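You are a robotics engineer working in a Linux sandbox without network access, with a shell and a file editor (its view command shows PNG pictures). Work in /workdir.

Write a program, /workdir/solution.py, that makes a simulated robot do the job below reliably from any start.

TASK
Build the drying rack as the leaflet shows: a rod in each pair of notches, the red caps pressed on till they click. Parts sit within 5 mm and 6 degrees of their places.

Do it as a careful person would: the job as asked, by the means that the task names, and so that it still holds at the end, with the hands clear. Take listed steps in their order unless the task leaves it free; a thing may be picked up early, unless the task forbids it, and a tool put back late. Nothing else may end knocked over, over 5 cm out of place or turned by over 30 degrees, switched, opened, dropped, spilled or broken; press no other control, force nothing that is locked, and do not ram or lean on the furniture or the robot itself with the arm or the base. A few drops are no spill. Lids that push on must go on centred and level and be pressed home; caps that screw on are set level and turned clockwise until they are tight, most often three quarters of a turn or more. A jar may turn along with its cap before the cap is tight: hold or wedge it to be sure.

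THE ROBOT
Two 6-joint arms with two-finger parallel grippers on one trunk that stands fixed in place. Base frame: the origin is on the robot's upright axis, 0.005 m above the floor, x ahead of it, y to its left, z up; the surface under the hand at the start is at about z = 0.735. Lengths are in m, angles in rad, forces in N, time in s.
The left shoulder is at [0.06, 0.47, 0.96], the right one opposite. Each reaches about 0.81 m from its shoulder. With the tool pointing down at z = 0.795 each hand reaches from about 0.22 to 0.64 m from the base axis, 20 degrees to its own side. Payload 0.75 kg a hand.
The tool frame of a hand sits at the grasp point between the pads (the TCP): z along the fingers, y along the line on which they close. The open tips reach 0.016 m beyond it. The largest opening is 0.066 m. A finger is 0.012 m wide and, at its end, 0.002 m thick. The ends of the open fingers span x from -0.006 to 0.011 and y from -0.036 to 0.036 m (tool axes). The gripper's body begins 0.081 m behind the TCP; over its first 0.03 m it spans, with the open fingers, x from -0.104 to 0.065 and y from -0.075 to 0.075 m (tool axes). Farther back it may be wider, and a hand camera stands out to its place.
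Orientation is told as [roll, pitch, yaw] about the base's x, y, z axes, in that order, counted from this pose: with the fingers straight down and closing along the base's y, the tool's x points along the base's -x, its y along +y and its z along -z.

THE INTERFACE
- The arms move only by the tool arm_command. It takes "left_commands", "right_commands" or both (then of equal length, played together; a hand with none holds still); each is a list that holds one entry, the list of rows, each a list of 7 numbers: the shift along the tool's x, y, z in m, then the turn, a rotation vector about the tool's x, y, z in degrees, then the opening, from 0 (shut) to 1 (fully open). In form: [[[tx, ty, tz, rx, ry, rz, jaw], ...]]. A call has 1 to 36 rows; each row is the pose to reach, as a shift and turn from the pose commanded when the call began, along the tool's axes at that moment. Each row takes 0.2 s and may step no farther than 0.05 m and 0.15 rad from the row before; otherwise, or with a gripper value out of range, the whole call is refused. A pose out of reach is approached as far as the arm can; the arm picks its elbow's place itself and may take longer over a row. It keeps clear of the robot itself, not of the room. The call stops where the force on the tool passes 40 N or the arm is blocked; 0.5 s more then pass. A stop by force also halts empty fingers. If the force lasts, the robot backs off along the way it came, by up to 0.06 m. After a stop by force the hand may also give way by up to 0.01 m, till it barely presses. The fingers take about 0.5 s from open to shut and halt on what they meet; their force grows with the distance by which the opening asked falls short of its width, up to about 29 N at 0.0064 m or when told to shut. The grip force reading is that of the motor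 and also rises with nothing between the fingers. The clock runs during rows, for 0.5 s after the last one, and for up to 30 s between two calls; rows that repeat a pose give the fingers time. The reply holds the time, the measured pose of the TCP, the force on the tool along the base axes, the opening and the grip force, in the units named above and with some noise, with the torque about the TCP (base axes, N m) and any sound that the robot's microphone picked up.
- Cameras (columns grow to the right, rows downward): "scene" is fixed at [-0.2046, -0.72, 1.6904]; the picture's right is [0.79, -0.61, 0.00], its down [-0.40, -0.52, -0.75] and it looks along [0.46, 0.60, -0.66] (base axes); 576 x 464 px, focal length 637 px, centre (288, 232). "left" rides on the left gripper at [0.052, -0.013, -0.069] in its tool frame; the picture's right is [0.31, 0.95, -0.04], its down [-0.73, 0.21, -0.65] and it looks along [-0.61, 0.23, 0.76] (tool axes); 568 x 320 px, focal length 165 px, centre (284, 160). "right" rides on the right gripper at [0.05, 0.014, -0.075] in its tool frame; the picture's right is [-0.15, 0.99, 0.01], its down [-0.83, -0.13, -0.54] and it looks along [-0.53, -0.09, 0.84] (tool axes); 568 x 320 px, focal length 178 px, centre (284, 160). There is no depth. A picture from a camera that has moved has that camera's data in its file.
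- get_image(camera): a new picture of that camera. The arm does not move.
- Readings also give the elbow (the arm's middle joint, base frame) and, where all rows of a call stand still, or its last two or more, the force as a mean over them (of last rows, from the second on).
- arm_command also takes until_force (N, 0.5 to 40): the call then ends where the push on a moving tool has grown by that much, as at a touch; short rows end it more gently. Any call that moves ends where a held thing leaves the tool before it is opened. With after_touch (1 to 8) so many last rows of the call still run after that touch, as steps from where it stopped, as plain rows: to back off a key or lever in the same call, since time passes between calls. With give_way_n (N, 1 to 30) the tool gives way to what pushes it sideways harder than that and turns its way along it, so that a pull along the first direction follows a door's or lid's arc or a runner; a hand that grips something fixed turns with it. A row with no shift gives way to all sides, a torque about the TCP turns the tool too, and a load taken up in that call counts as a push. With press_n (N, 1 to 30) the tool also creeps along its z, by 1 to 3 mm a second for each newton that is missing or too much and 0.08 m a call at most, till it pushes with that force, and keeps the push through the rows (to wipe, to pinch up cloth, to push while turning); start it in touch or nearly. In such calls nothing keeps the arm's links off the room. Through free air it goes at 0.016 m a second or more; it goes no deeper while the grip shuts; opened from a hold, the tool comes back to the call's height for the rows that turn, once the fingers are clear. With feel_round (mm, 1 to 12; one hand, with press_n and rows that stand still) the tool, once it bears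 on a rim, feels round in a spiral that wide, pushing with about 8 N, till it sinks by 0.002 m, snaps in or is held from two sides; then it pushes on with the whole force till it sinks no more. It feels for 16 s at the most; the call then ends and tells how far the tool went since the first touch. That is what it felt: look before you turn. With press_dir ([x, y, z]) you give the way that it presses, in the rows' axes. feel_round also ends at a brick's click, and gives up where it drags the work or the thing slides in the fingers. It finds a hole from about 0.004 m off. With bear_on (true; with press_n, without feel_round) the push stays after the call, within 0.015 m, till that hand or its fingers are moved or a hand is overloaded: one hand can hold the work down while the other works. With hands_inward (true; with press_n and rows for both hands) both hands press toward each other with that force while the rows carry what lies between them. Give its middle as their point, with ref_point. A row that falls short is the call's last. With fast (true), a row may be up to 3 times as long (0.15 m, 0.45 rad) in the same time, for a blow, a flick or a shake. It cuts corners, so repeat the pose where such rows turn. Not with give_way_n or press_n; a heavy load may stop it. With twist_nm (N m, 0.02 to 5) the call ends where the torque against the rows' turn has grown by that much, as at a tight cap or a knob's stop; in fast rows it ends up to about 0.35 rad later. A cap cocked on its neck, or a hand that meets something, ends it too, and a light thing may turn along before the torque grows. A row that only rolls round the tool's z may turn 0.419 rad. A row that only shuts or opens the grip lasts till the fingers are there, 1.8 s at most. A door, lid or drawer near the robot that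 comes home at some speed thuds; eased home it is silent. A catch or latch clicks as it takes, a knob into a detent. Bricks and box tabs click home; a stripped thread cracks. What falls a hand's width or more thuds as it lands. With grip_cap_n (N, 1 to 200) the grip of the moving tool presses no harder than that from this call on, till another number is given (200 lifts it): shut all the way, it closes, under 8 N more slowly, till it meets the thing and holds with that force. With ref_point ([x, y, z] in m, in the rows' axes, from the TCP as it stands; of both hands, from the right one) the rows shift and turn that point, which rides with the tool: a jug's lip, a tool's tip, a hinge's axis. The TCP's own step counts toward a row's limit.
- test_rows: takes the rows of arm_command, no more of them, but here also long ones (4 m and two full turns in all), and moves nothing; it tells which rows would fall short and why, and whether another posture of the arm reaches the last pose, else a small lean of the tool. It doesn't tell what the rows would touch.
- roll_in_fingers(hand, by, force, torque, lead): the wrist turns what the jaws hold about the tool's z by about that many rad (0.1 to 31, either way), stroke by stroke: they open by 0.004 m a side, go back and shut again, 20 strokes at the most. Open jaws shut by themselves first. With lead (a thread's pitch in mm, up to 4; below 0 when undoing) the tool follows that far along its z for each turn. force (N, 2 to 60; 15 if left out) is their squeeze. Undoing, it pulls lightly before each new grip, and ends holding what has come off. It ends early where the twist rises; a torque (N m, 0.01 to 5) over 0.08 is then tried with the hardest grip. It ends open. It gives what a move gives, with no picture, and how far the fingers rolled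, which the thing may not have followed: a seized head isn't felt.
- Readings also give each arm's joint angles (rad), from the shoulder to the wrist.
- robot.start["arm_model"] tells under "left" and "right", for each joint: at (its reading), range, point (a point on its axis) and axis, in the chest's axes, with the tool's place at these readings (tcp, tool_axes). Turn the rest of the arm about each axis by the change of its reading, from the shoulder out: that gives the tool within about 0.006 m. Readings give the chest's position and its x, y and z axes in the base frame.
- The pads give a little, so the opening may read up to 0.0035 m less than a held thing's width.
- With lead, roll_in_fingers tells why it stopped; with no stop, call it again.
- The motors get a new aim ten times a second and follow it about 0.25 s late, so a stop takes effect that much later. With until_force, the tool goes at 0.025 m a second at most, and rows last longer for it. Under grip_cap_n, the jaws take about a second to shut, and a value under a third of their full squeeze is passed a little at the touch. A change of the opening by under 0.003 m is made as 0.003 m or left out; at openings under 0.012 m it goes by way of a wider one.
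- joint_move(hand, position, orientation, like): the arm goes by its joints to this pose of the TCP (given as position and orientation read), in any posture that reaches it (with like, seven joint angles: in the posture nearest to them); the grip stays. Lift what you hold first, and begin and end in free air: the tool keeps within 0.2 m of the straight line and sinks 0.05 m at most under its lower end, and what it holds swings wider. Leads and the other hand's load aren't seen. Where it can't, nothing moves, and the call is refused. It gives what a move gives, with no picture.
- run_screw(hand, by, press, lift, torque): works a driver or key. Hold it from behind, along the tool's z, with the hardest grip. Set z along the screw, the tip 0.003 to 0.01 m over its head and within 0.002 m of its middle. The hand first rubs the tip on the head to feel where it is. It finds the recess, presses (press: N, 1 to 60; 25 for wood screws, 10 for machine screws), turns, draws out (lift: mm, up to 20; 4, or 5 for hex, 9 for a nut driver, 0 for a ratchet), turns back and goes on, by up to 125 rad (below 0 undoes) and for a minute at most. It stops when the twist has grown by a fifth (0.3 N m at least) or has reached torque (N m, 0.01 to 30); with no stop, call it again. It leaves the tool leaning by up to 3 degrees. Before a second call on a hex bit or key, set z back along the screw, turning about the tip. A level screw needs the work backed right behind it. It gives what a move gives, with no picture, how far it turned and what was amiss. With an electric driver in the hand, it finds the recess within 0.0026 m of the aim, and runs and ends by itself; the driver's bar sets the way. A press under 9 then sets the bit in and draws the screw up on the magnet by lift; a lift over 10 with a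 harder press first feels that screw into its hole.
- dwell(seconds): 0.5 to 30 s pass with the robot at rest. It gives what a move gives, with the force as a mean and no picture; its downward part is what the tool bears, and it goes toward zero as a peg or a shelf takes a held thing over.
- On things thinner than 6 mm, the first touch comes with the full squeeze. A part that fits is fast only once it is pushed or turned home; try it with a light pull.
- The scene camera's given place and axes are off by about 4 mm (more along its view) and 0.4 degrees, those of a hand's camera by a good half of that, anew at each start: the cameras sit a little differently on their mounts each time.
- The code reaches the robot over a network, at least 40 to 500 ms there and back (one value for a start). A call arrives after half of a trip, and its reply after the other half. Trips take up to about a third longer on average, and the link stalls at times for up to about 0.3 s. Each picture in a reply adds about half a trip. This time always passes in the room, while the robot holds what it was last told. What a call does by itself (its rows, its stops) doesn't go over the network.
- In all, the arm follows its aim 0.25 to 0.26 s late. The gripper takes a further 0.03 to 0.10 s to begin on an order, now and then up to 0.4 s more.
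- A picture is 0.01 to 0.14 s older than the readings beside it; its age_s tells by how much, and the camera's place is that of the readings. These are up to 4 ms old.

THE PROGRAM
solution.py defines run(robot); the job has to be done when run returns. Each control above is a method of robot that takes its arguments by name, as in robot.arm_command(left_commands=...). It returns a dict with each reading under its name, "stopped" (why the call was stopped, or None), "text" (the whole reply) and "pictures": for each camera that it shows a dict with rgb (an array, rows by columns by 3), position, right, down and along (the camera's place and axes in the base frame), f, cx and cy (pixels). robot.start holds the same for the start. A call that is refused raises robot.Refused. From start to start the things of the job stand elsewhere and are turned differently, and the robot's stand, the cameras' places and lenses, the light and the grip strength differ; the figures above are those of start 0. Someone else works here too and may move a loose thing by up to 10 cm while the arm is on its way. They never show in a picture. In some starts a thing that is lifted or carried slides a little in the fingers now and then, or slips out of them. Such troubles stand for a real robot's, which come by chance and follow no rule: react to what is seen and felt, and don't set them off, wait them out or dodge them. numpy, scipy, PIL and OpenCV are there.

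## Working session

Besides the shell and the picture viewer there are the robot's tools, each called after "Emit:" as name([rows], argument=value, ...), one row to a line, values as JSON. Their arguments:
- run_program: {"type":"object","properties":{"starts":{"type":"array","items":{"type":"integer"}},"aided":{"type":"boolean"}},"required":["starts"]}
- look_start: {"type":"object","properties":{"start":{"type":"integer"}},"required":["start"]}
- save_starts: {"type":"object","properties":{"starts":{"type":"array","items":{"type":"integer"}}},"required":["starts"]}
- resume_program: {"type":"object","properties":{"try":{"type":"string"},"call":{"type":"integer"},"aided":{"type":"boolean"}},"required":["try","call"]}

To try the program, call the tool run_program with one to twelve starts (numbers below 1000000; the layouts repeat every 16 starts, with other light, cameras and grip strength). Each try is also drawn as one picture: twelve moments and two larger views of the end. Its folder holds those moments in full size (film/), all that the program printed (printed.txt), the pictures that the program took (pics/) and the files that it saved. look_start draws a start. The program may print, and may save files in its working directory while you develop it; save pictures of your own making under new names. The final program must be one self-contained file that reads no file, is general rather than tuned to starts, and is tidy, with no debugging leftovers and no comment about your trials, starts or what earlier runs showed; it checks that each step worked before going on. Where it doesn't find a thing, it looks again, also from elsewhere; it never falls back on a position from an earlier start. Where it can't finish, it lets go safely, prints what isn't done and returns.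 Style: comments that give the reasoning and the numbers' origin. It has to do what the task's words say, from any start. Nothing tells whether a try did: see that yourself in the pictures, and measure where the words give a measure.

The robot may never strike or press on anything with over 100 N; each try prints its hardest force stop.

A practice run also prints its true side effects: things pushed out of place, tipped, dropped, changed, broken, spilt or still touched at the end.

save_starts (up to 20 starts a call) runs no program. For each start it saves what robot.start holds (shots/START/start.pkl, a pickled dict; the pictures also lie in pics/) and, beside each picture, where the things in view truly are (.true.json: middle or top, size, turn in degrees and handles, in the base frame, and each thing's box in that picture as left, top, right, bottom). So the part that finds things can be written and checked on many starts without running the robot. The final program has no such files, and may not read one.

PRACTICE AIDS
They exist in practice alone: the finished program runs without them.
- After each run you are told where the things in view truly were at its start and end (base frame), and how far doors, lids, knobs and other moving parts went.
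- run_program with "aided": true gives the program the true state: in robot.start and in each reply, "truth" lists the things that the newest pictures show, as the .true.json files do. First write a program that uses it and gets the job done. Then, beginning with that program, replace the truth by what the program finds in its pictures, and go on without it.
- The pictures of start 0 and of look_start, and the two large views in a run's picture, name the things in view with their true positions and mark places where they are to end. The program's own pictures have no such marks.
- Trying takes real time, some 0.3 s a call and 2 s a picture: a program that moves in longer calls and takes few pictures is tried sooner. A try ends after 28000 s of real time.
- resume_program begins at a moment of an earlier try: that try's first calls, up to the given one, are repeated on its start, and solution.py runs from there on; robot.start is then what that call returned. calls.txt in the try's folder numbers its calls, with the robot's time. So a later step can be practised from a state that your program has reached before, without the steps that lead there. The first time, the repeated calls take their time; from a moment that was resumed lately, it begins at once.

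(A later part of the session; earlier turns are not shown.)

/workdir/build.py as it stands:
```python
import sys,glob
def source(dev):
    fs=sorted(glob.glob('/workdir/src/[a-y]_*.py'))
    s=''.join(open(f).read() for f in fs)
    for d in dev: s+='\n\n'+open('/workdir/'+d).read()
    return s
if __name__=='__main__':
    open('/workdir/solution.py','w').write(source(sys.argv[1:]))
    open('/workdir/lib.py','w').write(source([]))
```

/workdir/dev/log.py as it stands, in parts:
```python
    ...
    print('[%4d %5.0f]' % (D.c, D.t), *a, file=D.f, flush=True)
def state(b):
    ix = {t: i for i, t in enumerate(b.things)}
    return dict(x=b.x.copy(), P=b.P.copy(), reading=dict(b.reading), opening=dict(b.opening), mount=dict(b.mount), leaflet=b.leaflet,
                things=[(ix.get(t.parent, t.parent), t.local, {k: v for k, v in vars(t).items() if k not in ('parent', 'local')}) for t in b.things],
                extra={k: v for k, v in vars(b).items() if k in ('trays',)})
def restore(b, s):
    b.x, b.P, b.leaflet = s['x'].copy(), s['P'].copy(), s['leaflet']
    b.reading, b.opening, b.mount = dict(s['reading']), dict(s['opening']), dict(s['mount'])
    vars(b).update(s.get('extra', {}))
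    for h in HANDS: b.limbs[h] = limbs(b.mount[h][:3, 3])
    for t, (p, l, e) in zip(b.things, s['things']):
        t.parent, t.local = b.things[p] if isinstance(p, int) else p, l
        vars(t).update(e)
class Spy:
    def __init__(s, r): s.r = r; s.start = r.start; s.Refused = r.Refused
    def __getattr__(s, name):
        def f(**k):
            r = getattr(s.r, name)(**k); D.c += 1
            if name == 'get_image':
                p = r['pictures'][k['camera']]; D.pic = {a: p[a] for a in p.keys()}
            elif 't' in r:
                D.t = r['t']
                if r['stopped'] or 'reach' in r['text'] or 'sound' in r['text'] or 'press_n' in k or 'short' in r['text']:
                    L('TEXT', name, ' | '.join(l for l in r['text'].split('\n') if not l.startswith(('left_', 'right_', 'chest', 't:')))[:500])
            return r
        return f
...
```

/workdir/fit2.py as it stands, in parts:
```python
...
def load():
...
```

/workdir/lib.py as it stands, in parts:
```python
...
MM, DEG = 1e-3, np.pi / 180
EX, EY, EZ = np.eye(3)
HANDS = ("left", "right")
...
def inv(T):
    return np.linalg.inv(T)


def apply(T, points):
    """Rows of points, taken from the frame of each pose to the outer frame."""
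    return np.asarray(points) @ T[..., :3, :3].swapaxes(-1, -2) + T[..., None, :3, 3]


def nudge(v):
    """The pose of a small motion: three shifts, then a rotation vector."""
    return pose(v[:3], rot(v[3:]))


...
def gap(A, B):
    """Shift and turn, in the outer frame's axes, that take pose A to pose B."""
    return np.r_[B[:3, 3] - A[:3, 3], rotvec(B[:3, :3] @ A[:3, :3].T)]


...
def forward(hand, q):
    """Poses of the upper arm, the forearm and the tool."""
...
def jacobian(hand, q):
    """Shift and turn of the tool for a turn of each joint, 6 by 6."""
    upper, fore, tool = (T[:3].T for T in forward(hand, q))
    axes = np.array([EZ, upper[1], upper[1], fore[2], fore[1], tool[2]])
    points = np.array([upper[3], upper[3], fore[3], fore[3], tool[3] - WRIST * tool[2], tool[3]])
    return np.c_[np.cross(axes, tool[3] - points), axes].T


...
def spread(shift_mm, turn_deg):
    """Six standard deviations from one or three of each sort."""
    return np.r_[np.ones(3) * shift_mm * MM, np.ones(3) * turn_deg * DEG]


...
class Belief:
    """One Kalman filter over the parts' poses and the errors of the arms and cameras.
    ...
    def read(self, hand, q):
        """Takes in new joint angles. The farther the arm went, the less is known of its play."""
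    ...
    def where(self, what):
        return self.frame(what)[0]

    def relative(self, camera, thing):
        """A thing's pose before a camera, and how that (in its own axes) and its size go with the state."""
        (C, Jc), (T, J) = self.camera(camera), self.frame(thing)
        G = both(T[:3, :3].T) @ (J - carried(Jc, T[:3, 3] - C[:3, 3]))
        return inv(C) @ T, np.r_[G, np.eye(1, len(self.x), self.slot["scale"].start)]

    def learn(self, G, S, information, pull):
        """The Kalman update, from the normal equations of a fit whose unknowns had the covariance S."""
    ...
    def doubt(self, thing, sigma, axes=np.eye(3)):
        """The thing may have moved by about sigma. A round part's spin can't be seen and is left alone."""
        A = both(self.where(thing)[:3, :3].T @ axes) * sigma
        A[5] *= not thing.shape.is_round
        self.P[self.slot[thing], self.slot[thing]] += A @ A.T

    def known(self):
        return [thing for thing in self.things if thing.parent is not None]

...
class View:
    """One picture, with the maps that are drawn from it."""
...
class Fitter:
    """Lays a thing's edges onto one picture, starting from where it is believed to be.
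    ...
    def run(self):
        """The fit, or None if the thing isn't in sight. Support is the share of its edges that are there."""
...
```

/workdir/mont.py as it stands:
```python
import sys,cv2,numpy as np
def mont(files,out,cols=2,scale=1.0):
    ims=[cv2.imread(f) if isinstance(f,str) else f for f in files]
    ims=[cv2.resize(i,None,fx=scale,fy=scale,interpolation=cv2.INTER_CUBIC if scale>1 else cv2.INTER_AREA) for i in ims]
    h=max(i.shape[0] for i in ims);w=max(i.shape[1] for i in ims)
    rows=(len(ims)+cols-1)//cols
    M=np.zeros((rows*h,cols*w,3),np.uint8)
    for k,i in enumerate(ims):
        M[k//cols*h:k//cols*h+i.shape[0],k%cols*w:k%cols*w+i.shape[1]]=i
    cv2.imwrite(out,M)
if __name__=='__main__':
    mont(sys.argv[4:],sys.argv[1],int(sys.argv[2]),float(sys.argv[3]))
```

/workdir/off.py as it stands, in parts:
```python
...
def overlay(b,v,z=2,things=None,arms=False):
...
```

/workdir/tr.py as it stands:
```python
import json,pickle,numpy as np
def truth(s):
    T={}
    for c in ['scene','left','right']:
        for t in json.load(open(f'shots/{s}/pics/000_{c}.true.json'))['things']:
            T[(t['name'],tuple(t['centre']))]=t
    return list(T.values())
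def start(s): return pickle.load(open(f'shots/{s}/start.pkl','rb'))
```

Emit:
run_program(starts=[33])

```text
start 33: the program ran to its end; ended at 254 s after 219 calls; force stops 0; side effects: none; picture: runs/009_start33/film.png
truly, at the start (base frame, m): drying rack base middle [0.519, 0.03, 0.761], turned -104.0 degrees; wooden rack post middle [0.581, -0.275, 0.759], turned -176.0 degrees; wooden rack post middle [0.544, -0.278, 0.759], turned -176.0 degrees; wooden rack post middle [0.507, -0.281, 0.759], turned -176.0 degrees; wooden rack post middle [0.468, -0.268, 0.759], turned 4.0 degrees; teal notched rail middle [0.389, -0.277, 0.755], turned -174.0 degrees; teal notched rail middle [0.348, -0.29, 0.755], turned -178.0 degrees; wooden drying rod middle [0.418, 0.445, 0.758], turned 95.0 degrees; wooden drying rod middle [0.421, 0.414, 0.758], turned -85.0 degrees; wooden drying rod middle [0.423, 0.383, 0.758], turned -85.0 degrees; wooden drying rod middle [0.426, 0.351, 0.758], turned -85.0 degrees; yellow notched rail middle [0.428, -0.284, 0.755], turned 4.0 degrees; yellow notched rail middle [0.301, -0.306, 0.755], turned 3.0 degrees; wooden drying rod middle [0.428, 0.32, 0.758], turned -85.0 degrees; wooden drying rod middle [0.431, 0.289, 0.758], turned -85.0 degrees; wooden drying rod middle [0.433, 0.257, 0.758], turned -85.0 degrees
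truly, at the end (base frame, m): drying rack base middle [0.519, 0.03, 0.761], turned -104.0 degrees; wooden rack post middle [0.581, -0.275, 0.759], turned -176.0 degrees; wooden rack post middle [0.544, -0.278, 0.759], turned -176.0 degrees; wooden rack post middle [0.507, -0.281, 0.759], turned -176.0 degrees; wooden rack post middle [0.468, -0.268, 0.759], turned 4.0 degrees; teal notched rail middle [0.389, -0.277, 0.755], turned -174.0 degrees; teal notched rail middle [0.348, -0.29, 0.755], turned -178.0 degrees; wooden drying rod middle [0.418, 0.445, 0.758], turned 95.0 degrees; wooden drying rod middle [0.421, 0.414, 0.758], turned -85.0 degrees; wooden drying rod middle [0.423, 0.383, 0.758], turned -85.0 degrees; wooden drying rod middle [0.426, 0.351, 0.758], turned -85.0 degrees; yellow notched rail middle [0.428, -0.284, 0.755], turned 4.0 degrees; yellow notched rail middle [0.301, -0.306, 0.755], turned 3.0 degrees; wooden drying rod middle [0.428, 0.32, 0.758], turned -85.0 degrees; wooden drying rod middle [0.431, 0.289, 0.758], turned -85.0 degrees; wooden drying rod middle [0.433, 0.257, 0.758], turned -85.0 degrees
calls 219 t 253.8 wall 149 cpu 1
```

```bash
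cd /workdir && cat runs/009_start33/log.txt | head -50 | cut -c1-200
```

```text
[  24    28] row 1 1.0s [-0.11  0.29  0.88 -0.43 -0.1   0.13] [0.06 0.1  0.19 0.15 0.19 0.11]
[  24    28]      q3 [0.81 0.81 0.97 0.9  0.9  1.11 1.02 1.08 0.47 0.69 0.74 0.66 0.93 1.09] 
                  q6 [-0.29 -0.11 -0.02  0.15  0.12  0.04  0.15  0.13  0.26  0.05  0.15  0.42  0.06  0.08]
[  39    42] row -1 1.0s [0.08 2.11 0.49 0.1  0.21 0.05] [0.06 0.12 0.15 0.15 0.19 0.15]
[  39    42]      q3 [0.14 0.24 0.35 0.52 0.31 0.25 0.7  0.74 0.66 0.48 0.4  0.37 0.43 0.62] 
                  q6 [ 0.28  0.24  0.17 -0.04 -0.08 -0.18 -0.02  0.08  0.07  0.37  0.13 -0.05  0.28 -0.07]
[  54    57] jm 1 0.9s [-0.11  0.35  0.81 -0.4  -0.09  0.01] [0.04 0.1  0.13 0.16 0.16 0.13]
[  54    57]      q3 [0.86 0.67 0.73 0.73 0.72 0.92 0.97 0.73 0.62 0.76 0.64 0.9  1.02 0.99] 
                  q6 [-0.23 -0.18 -0.11  0.12  0.06  0.02  0.06 -0.17  0.09  0.09  0.27 -0.08 -0.18 -0.  ]
[  69    71] jm -1 0.9s [0.11 2.26 0.23 0.09 0.12 0.  ] [0.07 0.08 0.12 0.17 0.15 0.2 ]
[  69    71]      q3 [-0.28  0.36  0.25  0.16  0.07  0.2   0.2   0.36  0.52  0.3   0.11  0.15  0.22  0.26] 
                  q6 [-0.01  0.19 -0.03  0.01  0.06  0.01 -0.23 -0.02 -0.01 -0.22 -0.19 -0.14  0.39  0.41]
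[  84    86] tiny 1 0.9s [ 0.07  0.19  1.21 -0.35 -0.47 -0.33] [0.01 0.01 0.01 0.01 0.01 0.01]
[  84    86]      q3 [1.19 1.19 1.19 1.2  1.2  1.2  1.2  1.2  1.21 1.21 1.21 1.21 1.21 1.22] 
                  q6 [-0.32 -0.32 -0.32 -0.32 -0.32 -0.33 -0.33 -0.33 -0.33 -0.33 -0.34 -0.34 -0.34 -0.34]
[  99   100] tiny -1 0.9s [-0.14  2.56 -0.61  0.16  0.78  0.47] [0.01 0.01 0.01 0.01 0.01 0.01]
[  99   100]      q3 [-0.59 -0.59 -0.59 -0.6  -0.6  -0.6  -0.6  -0.6  -0.61 -0.61 -0.61 -0.61 -0.61 -0.62] 
                  q6 [0.46 0.46 0.46 0.47 0.47 0.47 0.47 0.47 0.48 0.48 0.48 0.48 0.48 0.49]
[ 114   120] still 1 1.3s [-0.11  0.28  0.86 -0.24 -0.09  0.06] [0.07 0.1  0.17 0.2  0.25 0.2 ]
[ 114   120]      q3 [0.85 0.7  0.72 0.88 1.11 1.16 0.55 0.65 0.76 0.77 0.98 0.91 0.96 0.83] 
                  q6 [-0.02  0.17  0.04 -0.13 -0.22  0.04  0.32  0.36  0.29 -0.11 -0.19 -0.1   0.19  0.25]
[ 129   139] still -1 1.3s [0.12 2.08 0.49 0.07 0.12 0.06] [0.05 0.08 0.14 0.15 0.2  0.14]
[ 129   139]      q3 [0.62 0.69 0.43 0.44 0.51 0.4  0.54 0.72 0.69 0.38 0.39 0.3  0.38 0.72] 
                  q6 [ 0.22  0.05  0.06  0.35 -0.11 -0.15 -0.05 -0.01  0.15  0.13  0.07  0.23 -0.05  0.14]
[ 144   168] slow 1 1.9s [-0.12  0.1   1.13 -0.36 -0.    0.07] [0.04 0.09 0.13 0.19 0.12 0.16]
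[ 144   168]      q3 [1.18 1.15 0.99 1.24 1.03 0.99 0.91 1.15 1.18 1.15 1.42 1.07 1.15 1.25] 
                  q6 [ 0.13  0.12 -0.13 -0.2   0.09  0.05  0.3   0.2   0.35  0.04  0.    0.19  0.04 -0.11]
[ 159   196] slow -1 1.9s [0.1  1.9  0.77 0.12 0.12 0.06] [0.07 0.05 0.08 0.23 0.14 0.28]
[ 159   196]      q3 [0.79 0.87 0.81 0.9  0.64 0.65 0.81 0.69 0.8  0.76 0.75 0.9  0.84 0.73] 
                  q6 [ 0.04 -0.03 -0.   -0.08 -0.17 -0.12  0.11  0.27  0.34 -0.07 -0.27 -0.27  0.42  0.62]
[ 174   211] big 1 1.0s [-0.08 -0.08  1.54 -0.26 -0.2  -0.06] [0.07 0.15 0.28 0.12 0.21 0.19]
[ 174   211]      q3 [1.67 1.11 1.27 1.46 0.91 1.57 1.76 1.79 1.66 1.74 1.12 1.73 1.73 1.75] 
                  q6 [-0.25  0.03  0.1  -0.24  0.32 -0.19  0.28 -0.27 -0.17 -0.2  -0.02 -0.02 -0.26 -0.09]
[ 189   225] big -1 0.9s [ 0.13  1.86  0.78 -0.06  0.09  0.26] [0.05 0.15 0.24 0.15 0.23 0.12]
[ 189   225]      q3 [0.88 0.57 0.97 0.76 1.13 1.22 0.72 0.37 0.89 0.51 0.53 0.84 0.84 0.63] 
                  q6 [0.31 0.22 0.24 0.39 0.05 0.18 0.36 0.35 0.07 0.32 0.33 0.32 0.14 0.39]
[ 204   240] jmbig 1 1.0s [-0.09  0.32  0.94 -0.32 -0.19 -0.11] [0.06 0.15 0.21 0.15 0.21 0.19]
[ 204   240]      q3 [1.34 1.23 1.19 0.78 1.07 1.02 0.65 1.06 0.61 0.96 0.61 0.98 1.1  1.25] 
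                  q6 [ 0.01 -0.1  -0.39 -0.11 -0.23 -0.15 -0.14  0.01  0.26 -0.29  0.14 -0.29  0.09 -0.21]
[ 219   254] jmbig -1 0.9s [0.06 2.36 0.06 0.04 0.33 0.15] [0.07 0.12 0.24 0.25 0.23 0.23]
[ 219   254]      q3 [-0.05 -0.01  0.01  0.3   0.24  0.24  0.08 -0.21 -0.06  0.39 -0.15 -0.28 -0.28  0.4 ] 
                  q6 [ 0.4   0.34  0.24  0.18 -0.13  0.25 -0.26  0.5   0.03  0.08  0.18  0.21  0.56 -0.03]
[ 219   254] t: 253.8
left_position: [0.5559, 0.4723, 0.9805]
left_orientation: [0.009, 0.003, 0.903]
left_wrist_force: [-2.5, -0.2, 1.0]
left_moment: [0.01, 0.09, -0.02]
left_opening: 0.066
left_grip_force: 0.1
left_joint angles: [-0.003, 0.508, 0.0, 1.107, -0.002, 1.538, 0.897]
```

```bash
cd /workdir && export OMP_NUM_THREADS=1 && cat > t_servo.py <<'E'
from off import *
for f in sorted(glob.glob(sys.argv[1]+'/calls.pkl')):
    C=pickle.load(open(f,'rb'))
    for h in HANDS:
        c=[x for x in C if x[0]==h];Q=np.array([x[4] for x in c]);E=(np.array([x[3] for x in c])-Q)[1:]/DEG;dq=np.diff(Q,axis=0)/DEG
        lev=np.array([jacobian(h,q)[2] for q in Q[1:]]);o=''
        for j in range(6):
            m=(abs(dq[:,j])>.5)&(abs(E[:,j])<4);A=np.c_[np.ones(len(E)),lev[:,j],np.sign(dq[:,j])][m]
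            x=np.linalg.solve(A.T@A+np.diag([.3,.01,.01]),A.T@E[m,j]);o+=' | %5.2f %5.2f %4.2f (%.2f)'%(*x,np.std(E[m,j]-A@x))
        print(f[14:16],h[0],o)
E
python t_servo.py 'runs/008*'
```

```text
32 l  | -0.01  0.00 0.13 (0.11) |  0.34  2.71 0.65 (0.23) | -0.16  1.11 0.39 (0.24) | -0.08  1.20 0.37 (0.19) |  0.06  0.83 0.21 (0.25) |  0.02  0.00 0.13 (0.22)
32 r  | -0.02  0.00 0.03 (0.11) |  0.05  2.10 0.83 (0.19) | -0.22  0.92 0.35 (0.33) | -0.12  4.39 0.07 (0.23) |  0.09  0.12 0.20 (0.23) | -0.02  0.00 0.08 (0.29)
33 l  |  0.04  0.00 0.03 (0.10) | -0.26  1.42 0.74 (0.37) | -0.12  0.75 0.30 (0.24) | -0.03  3.63 0.06 (0.33) |  0.01  2.17 0.17 (0.22) |  0.17  0.00 -0.06 (0.32)
33 r  |  0.01  0.00 0.08 (0.08) |  0.34  2.56 0.76 (0.44) | -0.59 -0.51 0.33 (0.22) | -0.07  2.95 0.08 (0.35) |  0.01  2.04 0.16 (0.22) |  0.02  0.00 -0.01 (0.32)
34 l  | -0.06  0.00 0.14 (0.15) | -0.11  1.91 0.69 (0.29) | -0.02  1.64 0.47 (0.27) |  0.10  2.48 0.26 (0.18) |  0.15 -0.60 0.12 (0.25) | -0.08  0.00 0.22 (0.18)
34 r  | -0.10  0.00 0.04 (0.10) |  0.74  3.29 0.94 (0.21) | -0.36  0.36 0.41 (0.29) |  0.16  1.40 0.06 (0.28) |  0.09  1.76 0.10 (0.20) | -0.06  0.00 0.03 (0.32)
37 l  | -0.03  0.00 0.04 (0.11) |  0.36  2.74 0.88 (0.19) |  0.01  1.09 0.37 (0.23) | -0.03  3.57 0.15 (0.27) | -0.14  1.92 0.14 (0.23) |  0.07  0.00 0.02 (0.34)
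37 r  | -0.03  0.00 0.07 (0.12) | -0.10  1.95 0.86 (0.12) |  0.12  1.75 0.26 (0.34) | -0.09  2.66 0.16 (0.21) |  0.03  1.32 0.04 (0.26) |  0.04  0.00 0.12 (0.28)
40 l  |  0.11  0.00 0.06 (0.21) |  0.11  2.04 0.83 (0.49) | -0.70 -0.86 0.22 (0.40) |  0.06  4.13 0.05 (0.50) |  0.04  2.02 0.20 (0.25) | -0.12  0.00 0.02 (0.54)
40 r  |  0.05  0.00 0.11 (0.12) | -0.46  1.25 0.81 (0.20) | -0.38 -0.39 0.18 (0.49) |  0.08  2.75 0.42 (0.35) |  0.05  1.28 0.25 (0.26) | -0.03  0.00 0.24 (0.35)
42 l  |  0.02  0.00 0.05 (0.11) | -0.02  1.74 0.70 (0.50) | -0.38  0.19 0.37 (0.28) |  0.01  2.25 0.21 (0.20) | -0.03  1.74 0.10 (0.23) | -0.02  0.00 0.13 (0.21)
42 r  |  0.08  0.00 0.16 (0.16) |  0.32  2.77 0.85 (0.16) | -0.13  0.64 0.34 (0.22) | -0.09  4.02 0.19 (0.22) | -0.04  1.13 0.12 (0.27) |  0.05  0.00 0.03 (0.34)
```

```bash
cd /workdir && export OMP_NUM_THREADS=1 && cat >> off.py <<'E'
import zlib
_src=open('/workdir/dev/log.py').read();exec(_src[_src.index('def state'):_src.index('class Spy')])
def rundir(r):
    if '/' in str(r): return r
    a=str(r).split(':');return sorted(glob.glob('/workdir/runs/%s_start%s'%(('%03d'%int(a[0]),a[1]) if len(a)>1 else ('*',a[0]))))[-1]
def load(r,n):
    c,p,s=pickle.loads(zlib.decompress(open('%s/v%04d.pkl'%(rundir(r),n),'rb').read()))
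    p['rgb']=cv2.imdecode(p['rgb'],1);b=Belief();restore(b,s);v=View(c,p);v.id=n
    return b,v
def label(im,t): cv2.putText(im,str(t),(5,18),0,.6,(0,255,0),2);return im
E
cat > ov.py <<'E'
"""ov.py RUN:START cols zoom ids... : overlays of belief before each picture (suffix f: after a fit)"""
from off import *
ims=[]
for a in sys.argv[4:]:
    b,v=load(sys.argv[1],int(a.rstrip('fr')))
    if a[-1]=='f':
        for t in b.known():
            f=Fitter(b,v,t).run()
            if f and f.support>.42: b.learn(*f.update)
    z=float(sys.argv[3])
    im=cv2.resize(v.rgb[:,:,::-1],None,fx=z,fy=z,interpolation=cv2.INTER_CUBIC) if a[-1]=='r' else overlay(b,v,z)
    ims.append(label(im if v.camera=='scene' else im[:int(240*z)],a+v.camera))
mont(ims,'tmp/a.png',int(sys.argv[2]))
E
cat > t_cal.py <<'E'
from off import *
# camera pose from the base alone (true scale, true base pose), against the reading
for s in (32,33,34,37,42):
    tb=[t for t in truth(s%16) if 'base' in t['name']][0];k=tb['size'][0]/.29
    bf,_=load('8:%d'%s,14);B=bf.where(bf.base);B[:3,3]=[*tb['centre'][:2],tb['foot_top_z'][0]]
    for n in range(2,14):
        b0,v=load('8:%d'%s,n);b,_=load('8:%d'%s,14);h=v.camera
        b.read(h,b0.reading[h]);T0=b.relative(h,b.base)[0];b.P*=0;b.doubt(b.base,spread(2,.7));f=Fitter(b,v,b.base);r=f.run()
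        T=f.T@nudge(f.u[:6]);res=gap(inv(T0),inv(T))/spread(1,1)
        T[:3,3]*=k/b.scale;tool=B@inv(T)@inv(b.mount[h]);rdg=forward(h,b.reading[h])[2]
        g=gap(rdg,tool)
        print(s,h[0],b.reading[h],'%.2f'%r.support,'res',res,'world',g[:3]/MM,'wrist',(apply(tool,[-.2*EZ])-apply(rdg,[-.2*EZ]))[0]/MM)
E
python t_cal.py
```

```text
32 l [-0.13  0.63  1.74 -1.22  1.04 -1.66] 0.83 res [-1.25 -0.09  1.98 -0.23 -0.35 -0.1 ] world [ 2.22 -0.06  2.24] wrist [ 4.82  2.27 -1.04]
32 l [-1.06  0.07  1.99  0.35  0.73 -0.82] 0.81 res [-1.15  1.11 -0.22 -0.2  -0.21  0.06] world [ 8.51  5.38 -4.74] wrist [11.46 -2.74 -1.88]
32 l [-1.24  0.66  1.31  0.79  1.55  0.34] 0.84 res [-0.18  0.8  -1.16 -0.25 -0.17 -0.03] world [ 6.37  7.36 -4.83] wrist [10.93 -0.35 -6.44]
32 l [-1.13  0.42  1.83  1.07  0.83  2.2 ] 0.92 res [ 0.83  0.71 -0.55 -0.26  0.12  0.09] world [ 8.45 14.25 -4.25] wrist [ 8.83  5.09 -4.2 ]
32 l [-0.12  0.32  2.31 -1.4   0.87  1.06] 0.76 res [ 0.29 -0.72  0.38  0.17 -0.05 -0.05] world [ 9.25 -2.35  4.33] wrist [10.29  1.29 -0.1 ]
32 l [-0.45  0.63  1.29 -0.27  1.37  1.21] 0.95 res [-0.34  0.42  0.63 -0.27 -0.04  0.02] world [0.13 0.23 0.06] wrist [ 6.62  0.33 -1.67]
32 r [0.62 1.08 0.96 1.31 1.1  0.32] 0.83 res [-0.18 -0.13 -0.42  0.02 -0.11 -0.  ] world [4.31 0.19 2.18] wrist [ 4.26 -1.44 -1.37]
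32 r [ 1.27  0.61  1.35 -0.62  1.02 -0.35] 0.82 res [ 0.23 -0.79  0.85  0.16  0.04 -0.03] world [ 2.22  0.06 -0.2 ] wrist [5.76 0.37 2.04]
32 r [ 0.66  0.78  1.5   1.35  0.85 -1.85] 0.65 res [-0.03  0.34 -0.2  -0.06 -0.02  0.03] world [4.84 1.36 3.95] wrist [ 4.92 -0.16  1.63]
32 r [ 1.18  0.69  1.55 -1.45  0.49 -1.92] 0.94 res [ 0.52 -1.15  0.49  0.26  0.05  0.05] world [ 3.25 -2.36 -1.36] wrist [ 4.34 -1.31  0.62]
32 r [ 1.08  0.32  2.01 -1.08  0.29  0.2 ] 0.73 res [-0.27  0.33  0.62  0.12  0.04  0.01] world [ 3.54 -0.65  1.48] wrist [ 5.06 -0.18  2.74]
32 r [0.58 0.79 1.03 0.76 1.01 2.52] 0.83 res [-0.95  1.66  0.17 -0.25 -0.12 -0.04] world [-0.29  0.23  2.48] wrist [ 0.32 -2.21  0.09]
33 l [-1.16  0.34  2.    1.1   0.7  -0.48] 0.76 res [-1.38 -0.46  0.9   0.11 -0.17  0.04] world [11.44 22.77 -0.09] wrist [16.12  5.03  5.12]
33 l [-1.17  0.6   1.81  2.04  0.68  2.02] 0.83 res [ 0.8  -0.36  1.06  0.3   0.25  0.05] world [30.35 26.71 10.53] wrist [19.72  7.56  8.04]
33 l [-0.66  0.57  1.19  0.1   1.11  1.39] 0.89 res [ 0.9  -1.68 -0.27  0.25  0.08 -0.11] world [-0.88 11.21  3.24] wrist [17.32 17.66  6.6 ]
33 l [-0.45  0.16  2.1  -0.61  0.45  1.93] 0.73 res [ 0.46  1.02 -0.71 -0.11  0.2  -0.02] world [3.15 5.68 6.6 ] wrist [10.45 14.93  4.24]
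33 l [-0.41  0.49  1.84 -1.17  0.87 -0.08] 0.87 res [ 0.15  0.54 -0.13  0.    0.1   0.03] world [15.95  2.46 21.14] wrist [13.4  15.05  5.59]
33 l [-0.78  0.75  1.16 -0.22  0.65 -1.71] 0.94 res [ 1.47 -0.59  0.08  0.07  0.39 -0.13] world [ 9.35 11.38  6.05] wrist [20.68 16.22  6.88]
33 r [ 0.49  0.71  1.71  1.85  0.79 -0.06] 0.64 res [-0.46 -0.1   0.51 -0.04 -0.01  0.02] world [-13.5    6.81 -12.02] wrist [-3.7   8.36 -4.12]
33 r [ 1.18  0.97  0.94 -0.87  1.4  -0.08] 0.58 res [-0.78  0.17 -1.34 -0.34 -0.12  0.19] world [ 0.38 11.46  5.56] wrist [-12.17   6.73  -6.07]
33 r [ 1.22  0.73  1.39 -0.96  0.87  1.65] 0.51 res [-0.58 -0.01 -0.56  0.   -0.04  0.03] world [-2.48 10.31  4.09] wrist [-10.54   5.66  -4.9 ]
33 r [0.42 0.61 1.76 1.58 0.63 2.38] 0.47 res [ 1.14  0.73  1.67 -0.07  0.36 -0.1 ] world [-12.82   9.19  -8.13] wrist [-2.97 11.03 -1.4 ]
33 r [0.34 1.04 0.84 1.09 1.41 1.22] 0.60 res [ 1.19  0.43  0.63 -0.13  0.29 -0.18] world [ -7.28   3.6  -15.8 ] wrist [-3.01 13.08 -3.56]
33 r [ 0.99  0.57  1.74 -1.23  0.47 -1.41] 0.75 res [-1.11  1.79 -0.84 -0.45 -0.2   0.02] world [-7.67 11.62 -1.66] wrist [-10.18   6.94  -5.69]
34 l [-0.78  0.6   1.3  -0.06  1.24 -1.99] 0.96 res [-0.15  0.78 -0.2  -0.25 -0.04  0.07] world [ 0.9   1.17 -2.28] wrist [-2.51 -9.75 -2.05]
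34 l [-0.63  0.1   2.14 -0.56  0.45 -1.5 ] 0.96 res [-0.22  0.73 -0.03 -0.23  0.02 -0.  ] world [-4.66 -2.81 -4.04] wrist [-0.53 -7.88 -0.21]
34 l [-0.01  0.6   1.79 -1.22  1.12 -1.83] 0.75 res [-1.58 -0.25  0.67 -0.12 -0.3  -0.03] world [-5.55 -8.04 -2.6 ] wrist [  6.39 -10.73   2.12]
34 l [-1.22  0.02  2.37  1.15  0.64 -2.35] 0.75 res [ 0.1   0.65 -1.32 -0.47 -0.1   0.12] world [ 2.5  -2.92  0.74] wrist [-2.21 -3.28 -3.31]
34 l [-1.2   0.82  1.22  0.9   1.57  0.55] 0.92 res [ 1.16  1.34 -1.04 -0.34  0.13 -0.06] world [ 5.04 -1.29  9.84] wrist [-3.56 -1.45 -0.78]
34 l [-0.08  0.47  1.87 -1.01  0.99  2.54] 0.69 res [-0.23 -0.49  3.17 -0.5  -0.33 -0.03] world [-4.9  -1.74 -4.37] wrist [ 4.16 -7.34  1.24]
34 r [ 1.24  0.88  0.75 -0.6   1.19 -1.1 ] 0.92 res [-0.02 -0.44  0.5   0.15  0.04 -0.02] world [ 2.54 -2.14  0.9 ] wrist [-0.17  1.75 -0.6 ]
34 r [ 0.58  1.08  0.95  1.18  1.19 -1.99] 0.57 res [ 0.1   0.26  0.14 -0.04  0.04 -0.12] world [-5.09  0.48 -1.43] wrist [-0.01  4.33  1.42]
34 r [0.68 1.02 1.03 1.19 1.02 0.53] 0.79 res [-0.16 -0.52 -0.21  0.17 -0.05 -0.04] world [-1.34  1.58 -2.46] wrist [5.34 6.02 0.97]
34 r [1.08 0.51 1.3  0.16 0.52 2.27] 0.94 res [ 0.27  0.33  0.3  -0.01  0.02 -0.01] world [ 2.48 -0.94 -3.05] wrist [4.2  2.76 1.18]
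34 r [0.98 0.39 2.   2.71 0.27 0.5 ] 0.77 res [-0.21 -0.41  0.28  0.1  -0.03  0.06] world [1.16 4.9  2.56] wrist [5.54 1.09 0.05]
34 r [ 0.68  0.62  1.84  1.89  0.63 -2.31] 0.68 res [ 0.33 -0.16 -0.22 -0.07  0.01  0.08] world [-4.66  6.57  2.29] wrist [1.3  5.09 1.53]
37 l [-1.09  0.77  1.49  1.2   0.74 -0.43] 0.60 res [-0.35  0.43 -0.38  0.08  0.01 -0.08] world [-9.49 -1.15 -1.78] wrist [-8.89  6.13 -2.15]
37 l [-0.35  1.1   0.88 -1.4   1.06 -2.1 ] 0.76 res [-0.11 -0.22  0.63  0.07  0.08  0.03] world [ 3.28  2.3  -2.42] wrist [1.97 0.62 1.91]
37 l [-0.97  0.6   1.19  0.29  0.62 -2.56] 0.83 res [ 0.03  0.28 -0.35 -0.02  0.    0.03] world [-3.66 -4.97  7.92] wrist [-4.7  -2.07  5.27]
37 l [-0.34  0.95  1.27 -1.45  1.24  0.68] 0.69 res [-0.36  0.11  0.6  -0.14  0.06 -0.  ] world [-5.32  2.24 -0.57] wrist [-6.95  0.78  4.81]
37 l [-0.77  0.73  1.19 -0.12  0.85 -0.37] 0.72 res [ 0.69 -0.2   0.71 -0.02  0.12  0.04] world [-5.28 -3.06  3.59] wrist [-10.28  -2.01   2.06]
37 l [-1.13  0.9   1.3   1.64  0.75  2.09] 0.79 res [-0.52 -0.01 -0.43  0.05 -0.15 -0.02] world [-8.69 -5.21  2.85] wrist [-5.94  0.52  4.75]
37 r [ 1.06  0.71  1.45 -1.01  0.74  1.33] 0.59 res [-0.98  0.95  1.64 -0.73 -0.14  0.03] world [-2.53 -0.38  6.1 ] wrist [-0.25  3.29  8.65]
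37 r [ 0.19  0.95  1.12  1.04  1.36 -0.43] 0.84 res [ 0.3  -0.27 -0.81 -0.04  0.18 -0.09] world [ 0.58 -5.4   8.99] wrist [ 1.7  -6.64  6.61]
37 r [ 1.11  1.04  0.72 -0.95  1.51 -2.34] 0.86 res [ 0.07  1.28  1.34 -0.25  0.04 -0.05] world [-2.71 -1.02  8.41] wrist [ 1.35  2.08 11.12]
37 r [ 0.96  0.71  1.47 -1.3   0.6  -2.61] 0.86 res [ 1.39  0.2   0.77 -0.3   0.3   0.14] world [-0.1  -5.19  8.91] wrist [-0.01 -2.21  9.85]
37 r [ 0.51  0.31  1.89  0.77  0.51 -0.91] 0.77 res [-0.36  0.22  1.75 -0.26 -0.12  0.01] world [-5.09 -2.07  8.84] wrist [-2.22 -2.88  9.23]
37 r [0.28 0.74 1.63 1.57 0.77 1.62] 0.81 res [-0.15 -0.58 -0.35  0.27  0.01  0.1 ] world [ 1.1  -5.91  6.47] wrist [ 1.37 -7.44  4.17]
42 l [-1.24  0.99  0.97  0.93  1.21 -1.72] 0.64 res [-0.32 -1.06  1.42  0.48 -0.04  0.  ] world [-1.22 -3.11  0.35] wrist [1.7  4.81 4.9 ]
42 l [-0.53  0.66  1.77 -1.95  0.55 -0.11] 0.92 res [-0.6   0.21 -0.08  0.02 -0.23 -0.02] world [-1.16  1.76 -7.06] wrist [-1.11 -1.06 -2.98]
42 l [-0.18  0.97  0.93 -0.86  1.62  1.22] 0.74 res [ 1.55  0.78 -1.14  0.07  0.55  0.08] world [-0.97 -6.06 -3.42] wrist [-5.82 -6.25 -0.19]
42 l [-1.2   0.88  1.27  1.33  1.04  2.32] 0.80 res [-0.39  0.97  0.18 -0.19 -0.01  0.03] world [-5.4  -2.26 -4.51] wrist [-3.65  6.67 -1.2 ]
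42 l [-0.29  0.58  1.88 -1.52  0.81  2.49] 0.74 res [ 0.21 -0.5  -1.86  0.03  0.65 -0.01] world [-0.25 -1.75 -3.54] wrist [-3.71 -4.84 -0.38]
42 l [-0.23  0.98  1.12 -1.27  1.29 -0.97] 0.88 res [ 0.73 -0.29 -0.21 -0.07  0.13 -0.06] world [-1.31 -3.08 -6.07] wrist [-3.81 -3.75 -3.77]
42 r [0.45 0.63 1.47 1.02 0.64 1.8 ] 0.74 res [-0.12  0.21  0.39 -0.01  0.01 -0.02] world [ 3.18 -3.03  0.81] wrist [ 6.92 -7.17 -2.12]
42 r [ 1.01  0.73  1.74 -2.46  0.56 -1.42] 0.84 res [-0.02 -0.11 -0.4  -0.05  0.05  0.04] world [ 20.85 -11.89   2.82] wrist [13.17 -3.88 -1.35]
42 r [ 0.73  0.57  1.7   0.25  0.24 -1.39] 0.72 res [0.05 0.01 0.62 0.07 0.01 0.04] world [ 3.05 -3.92 -3.49] wrist [ 8.35 -0.86  0.7 ]
42 r [ 1.16  0.64  1.68 -1.56  0.49  1.65] 0.67 res [ 0.14 -0.23 -0.86 -0.13 -0.02 -0.07] world [18.94 -9.44  0.36] wrist [13.44  1.79  0.91]
42 r [ 0.34  0.92  1.18  1.28  1.31 -0.13] 0.78 res [ 0.08 -0.43  1.32  0.23  0.15  0.04] world [ 8.7  -2.11  9.94] wrist [ 9.64 -5.2   1.18]
42 r [0.54 0.29 2.18 2.14 0.45 0.69] 0.78 res [-0.26  0.04  0.06  0.02 -0.02 -0.03] world [ 9.54 -1.23  4.14] wrist [ 6.22 -4.02 -2.23]
```

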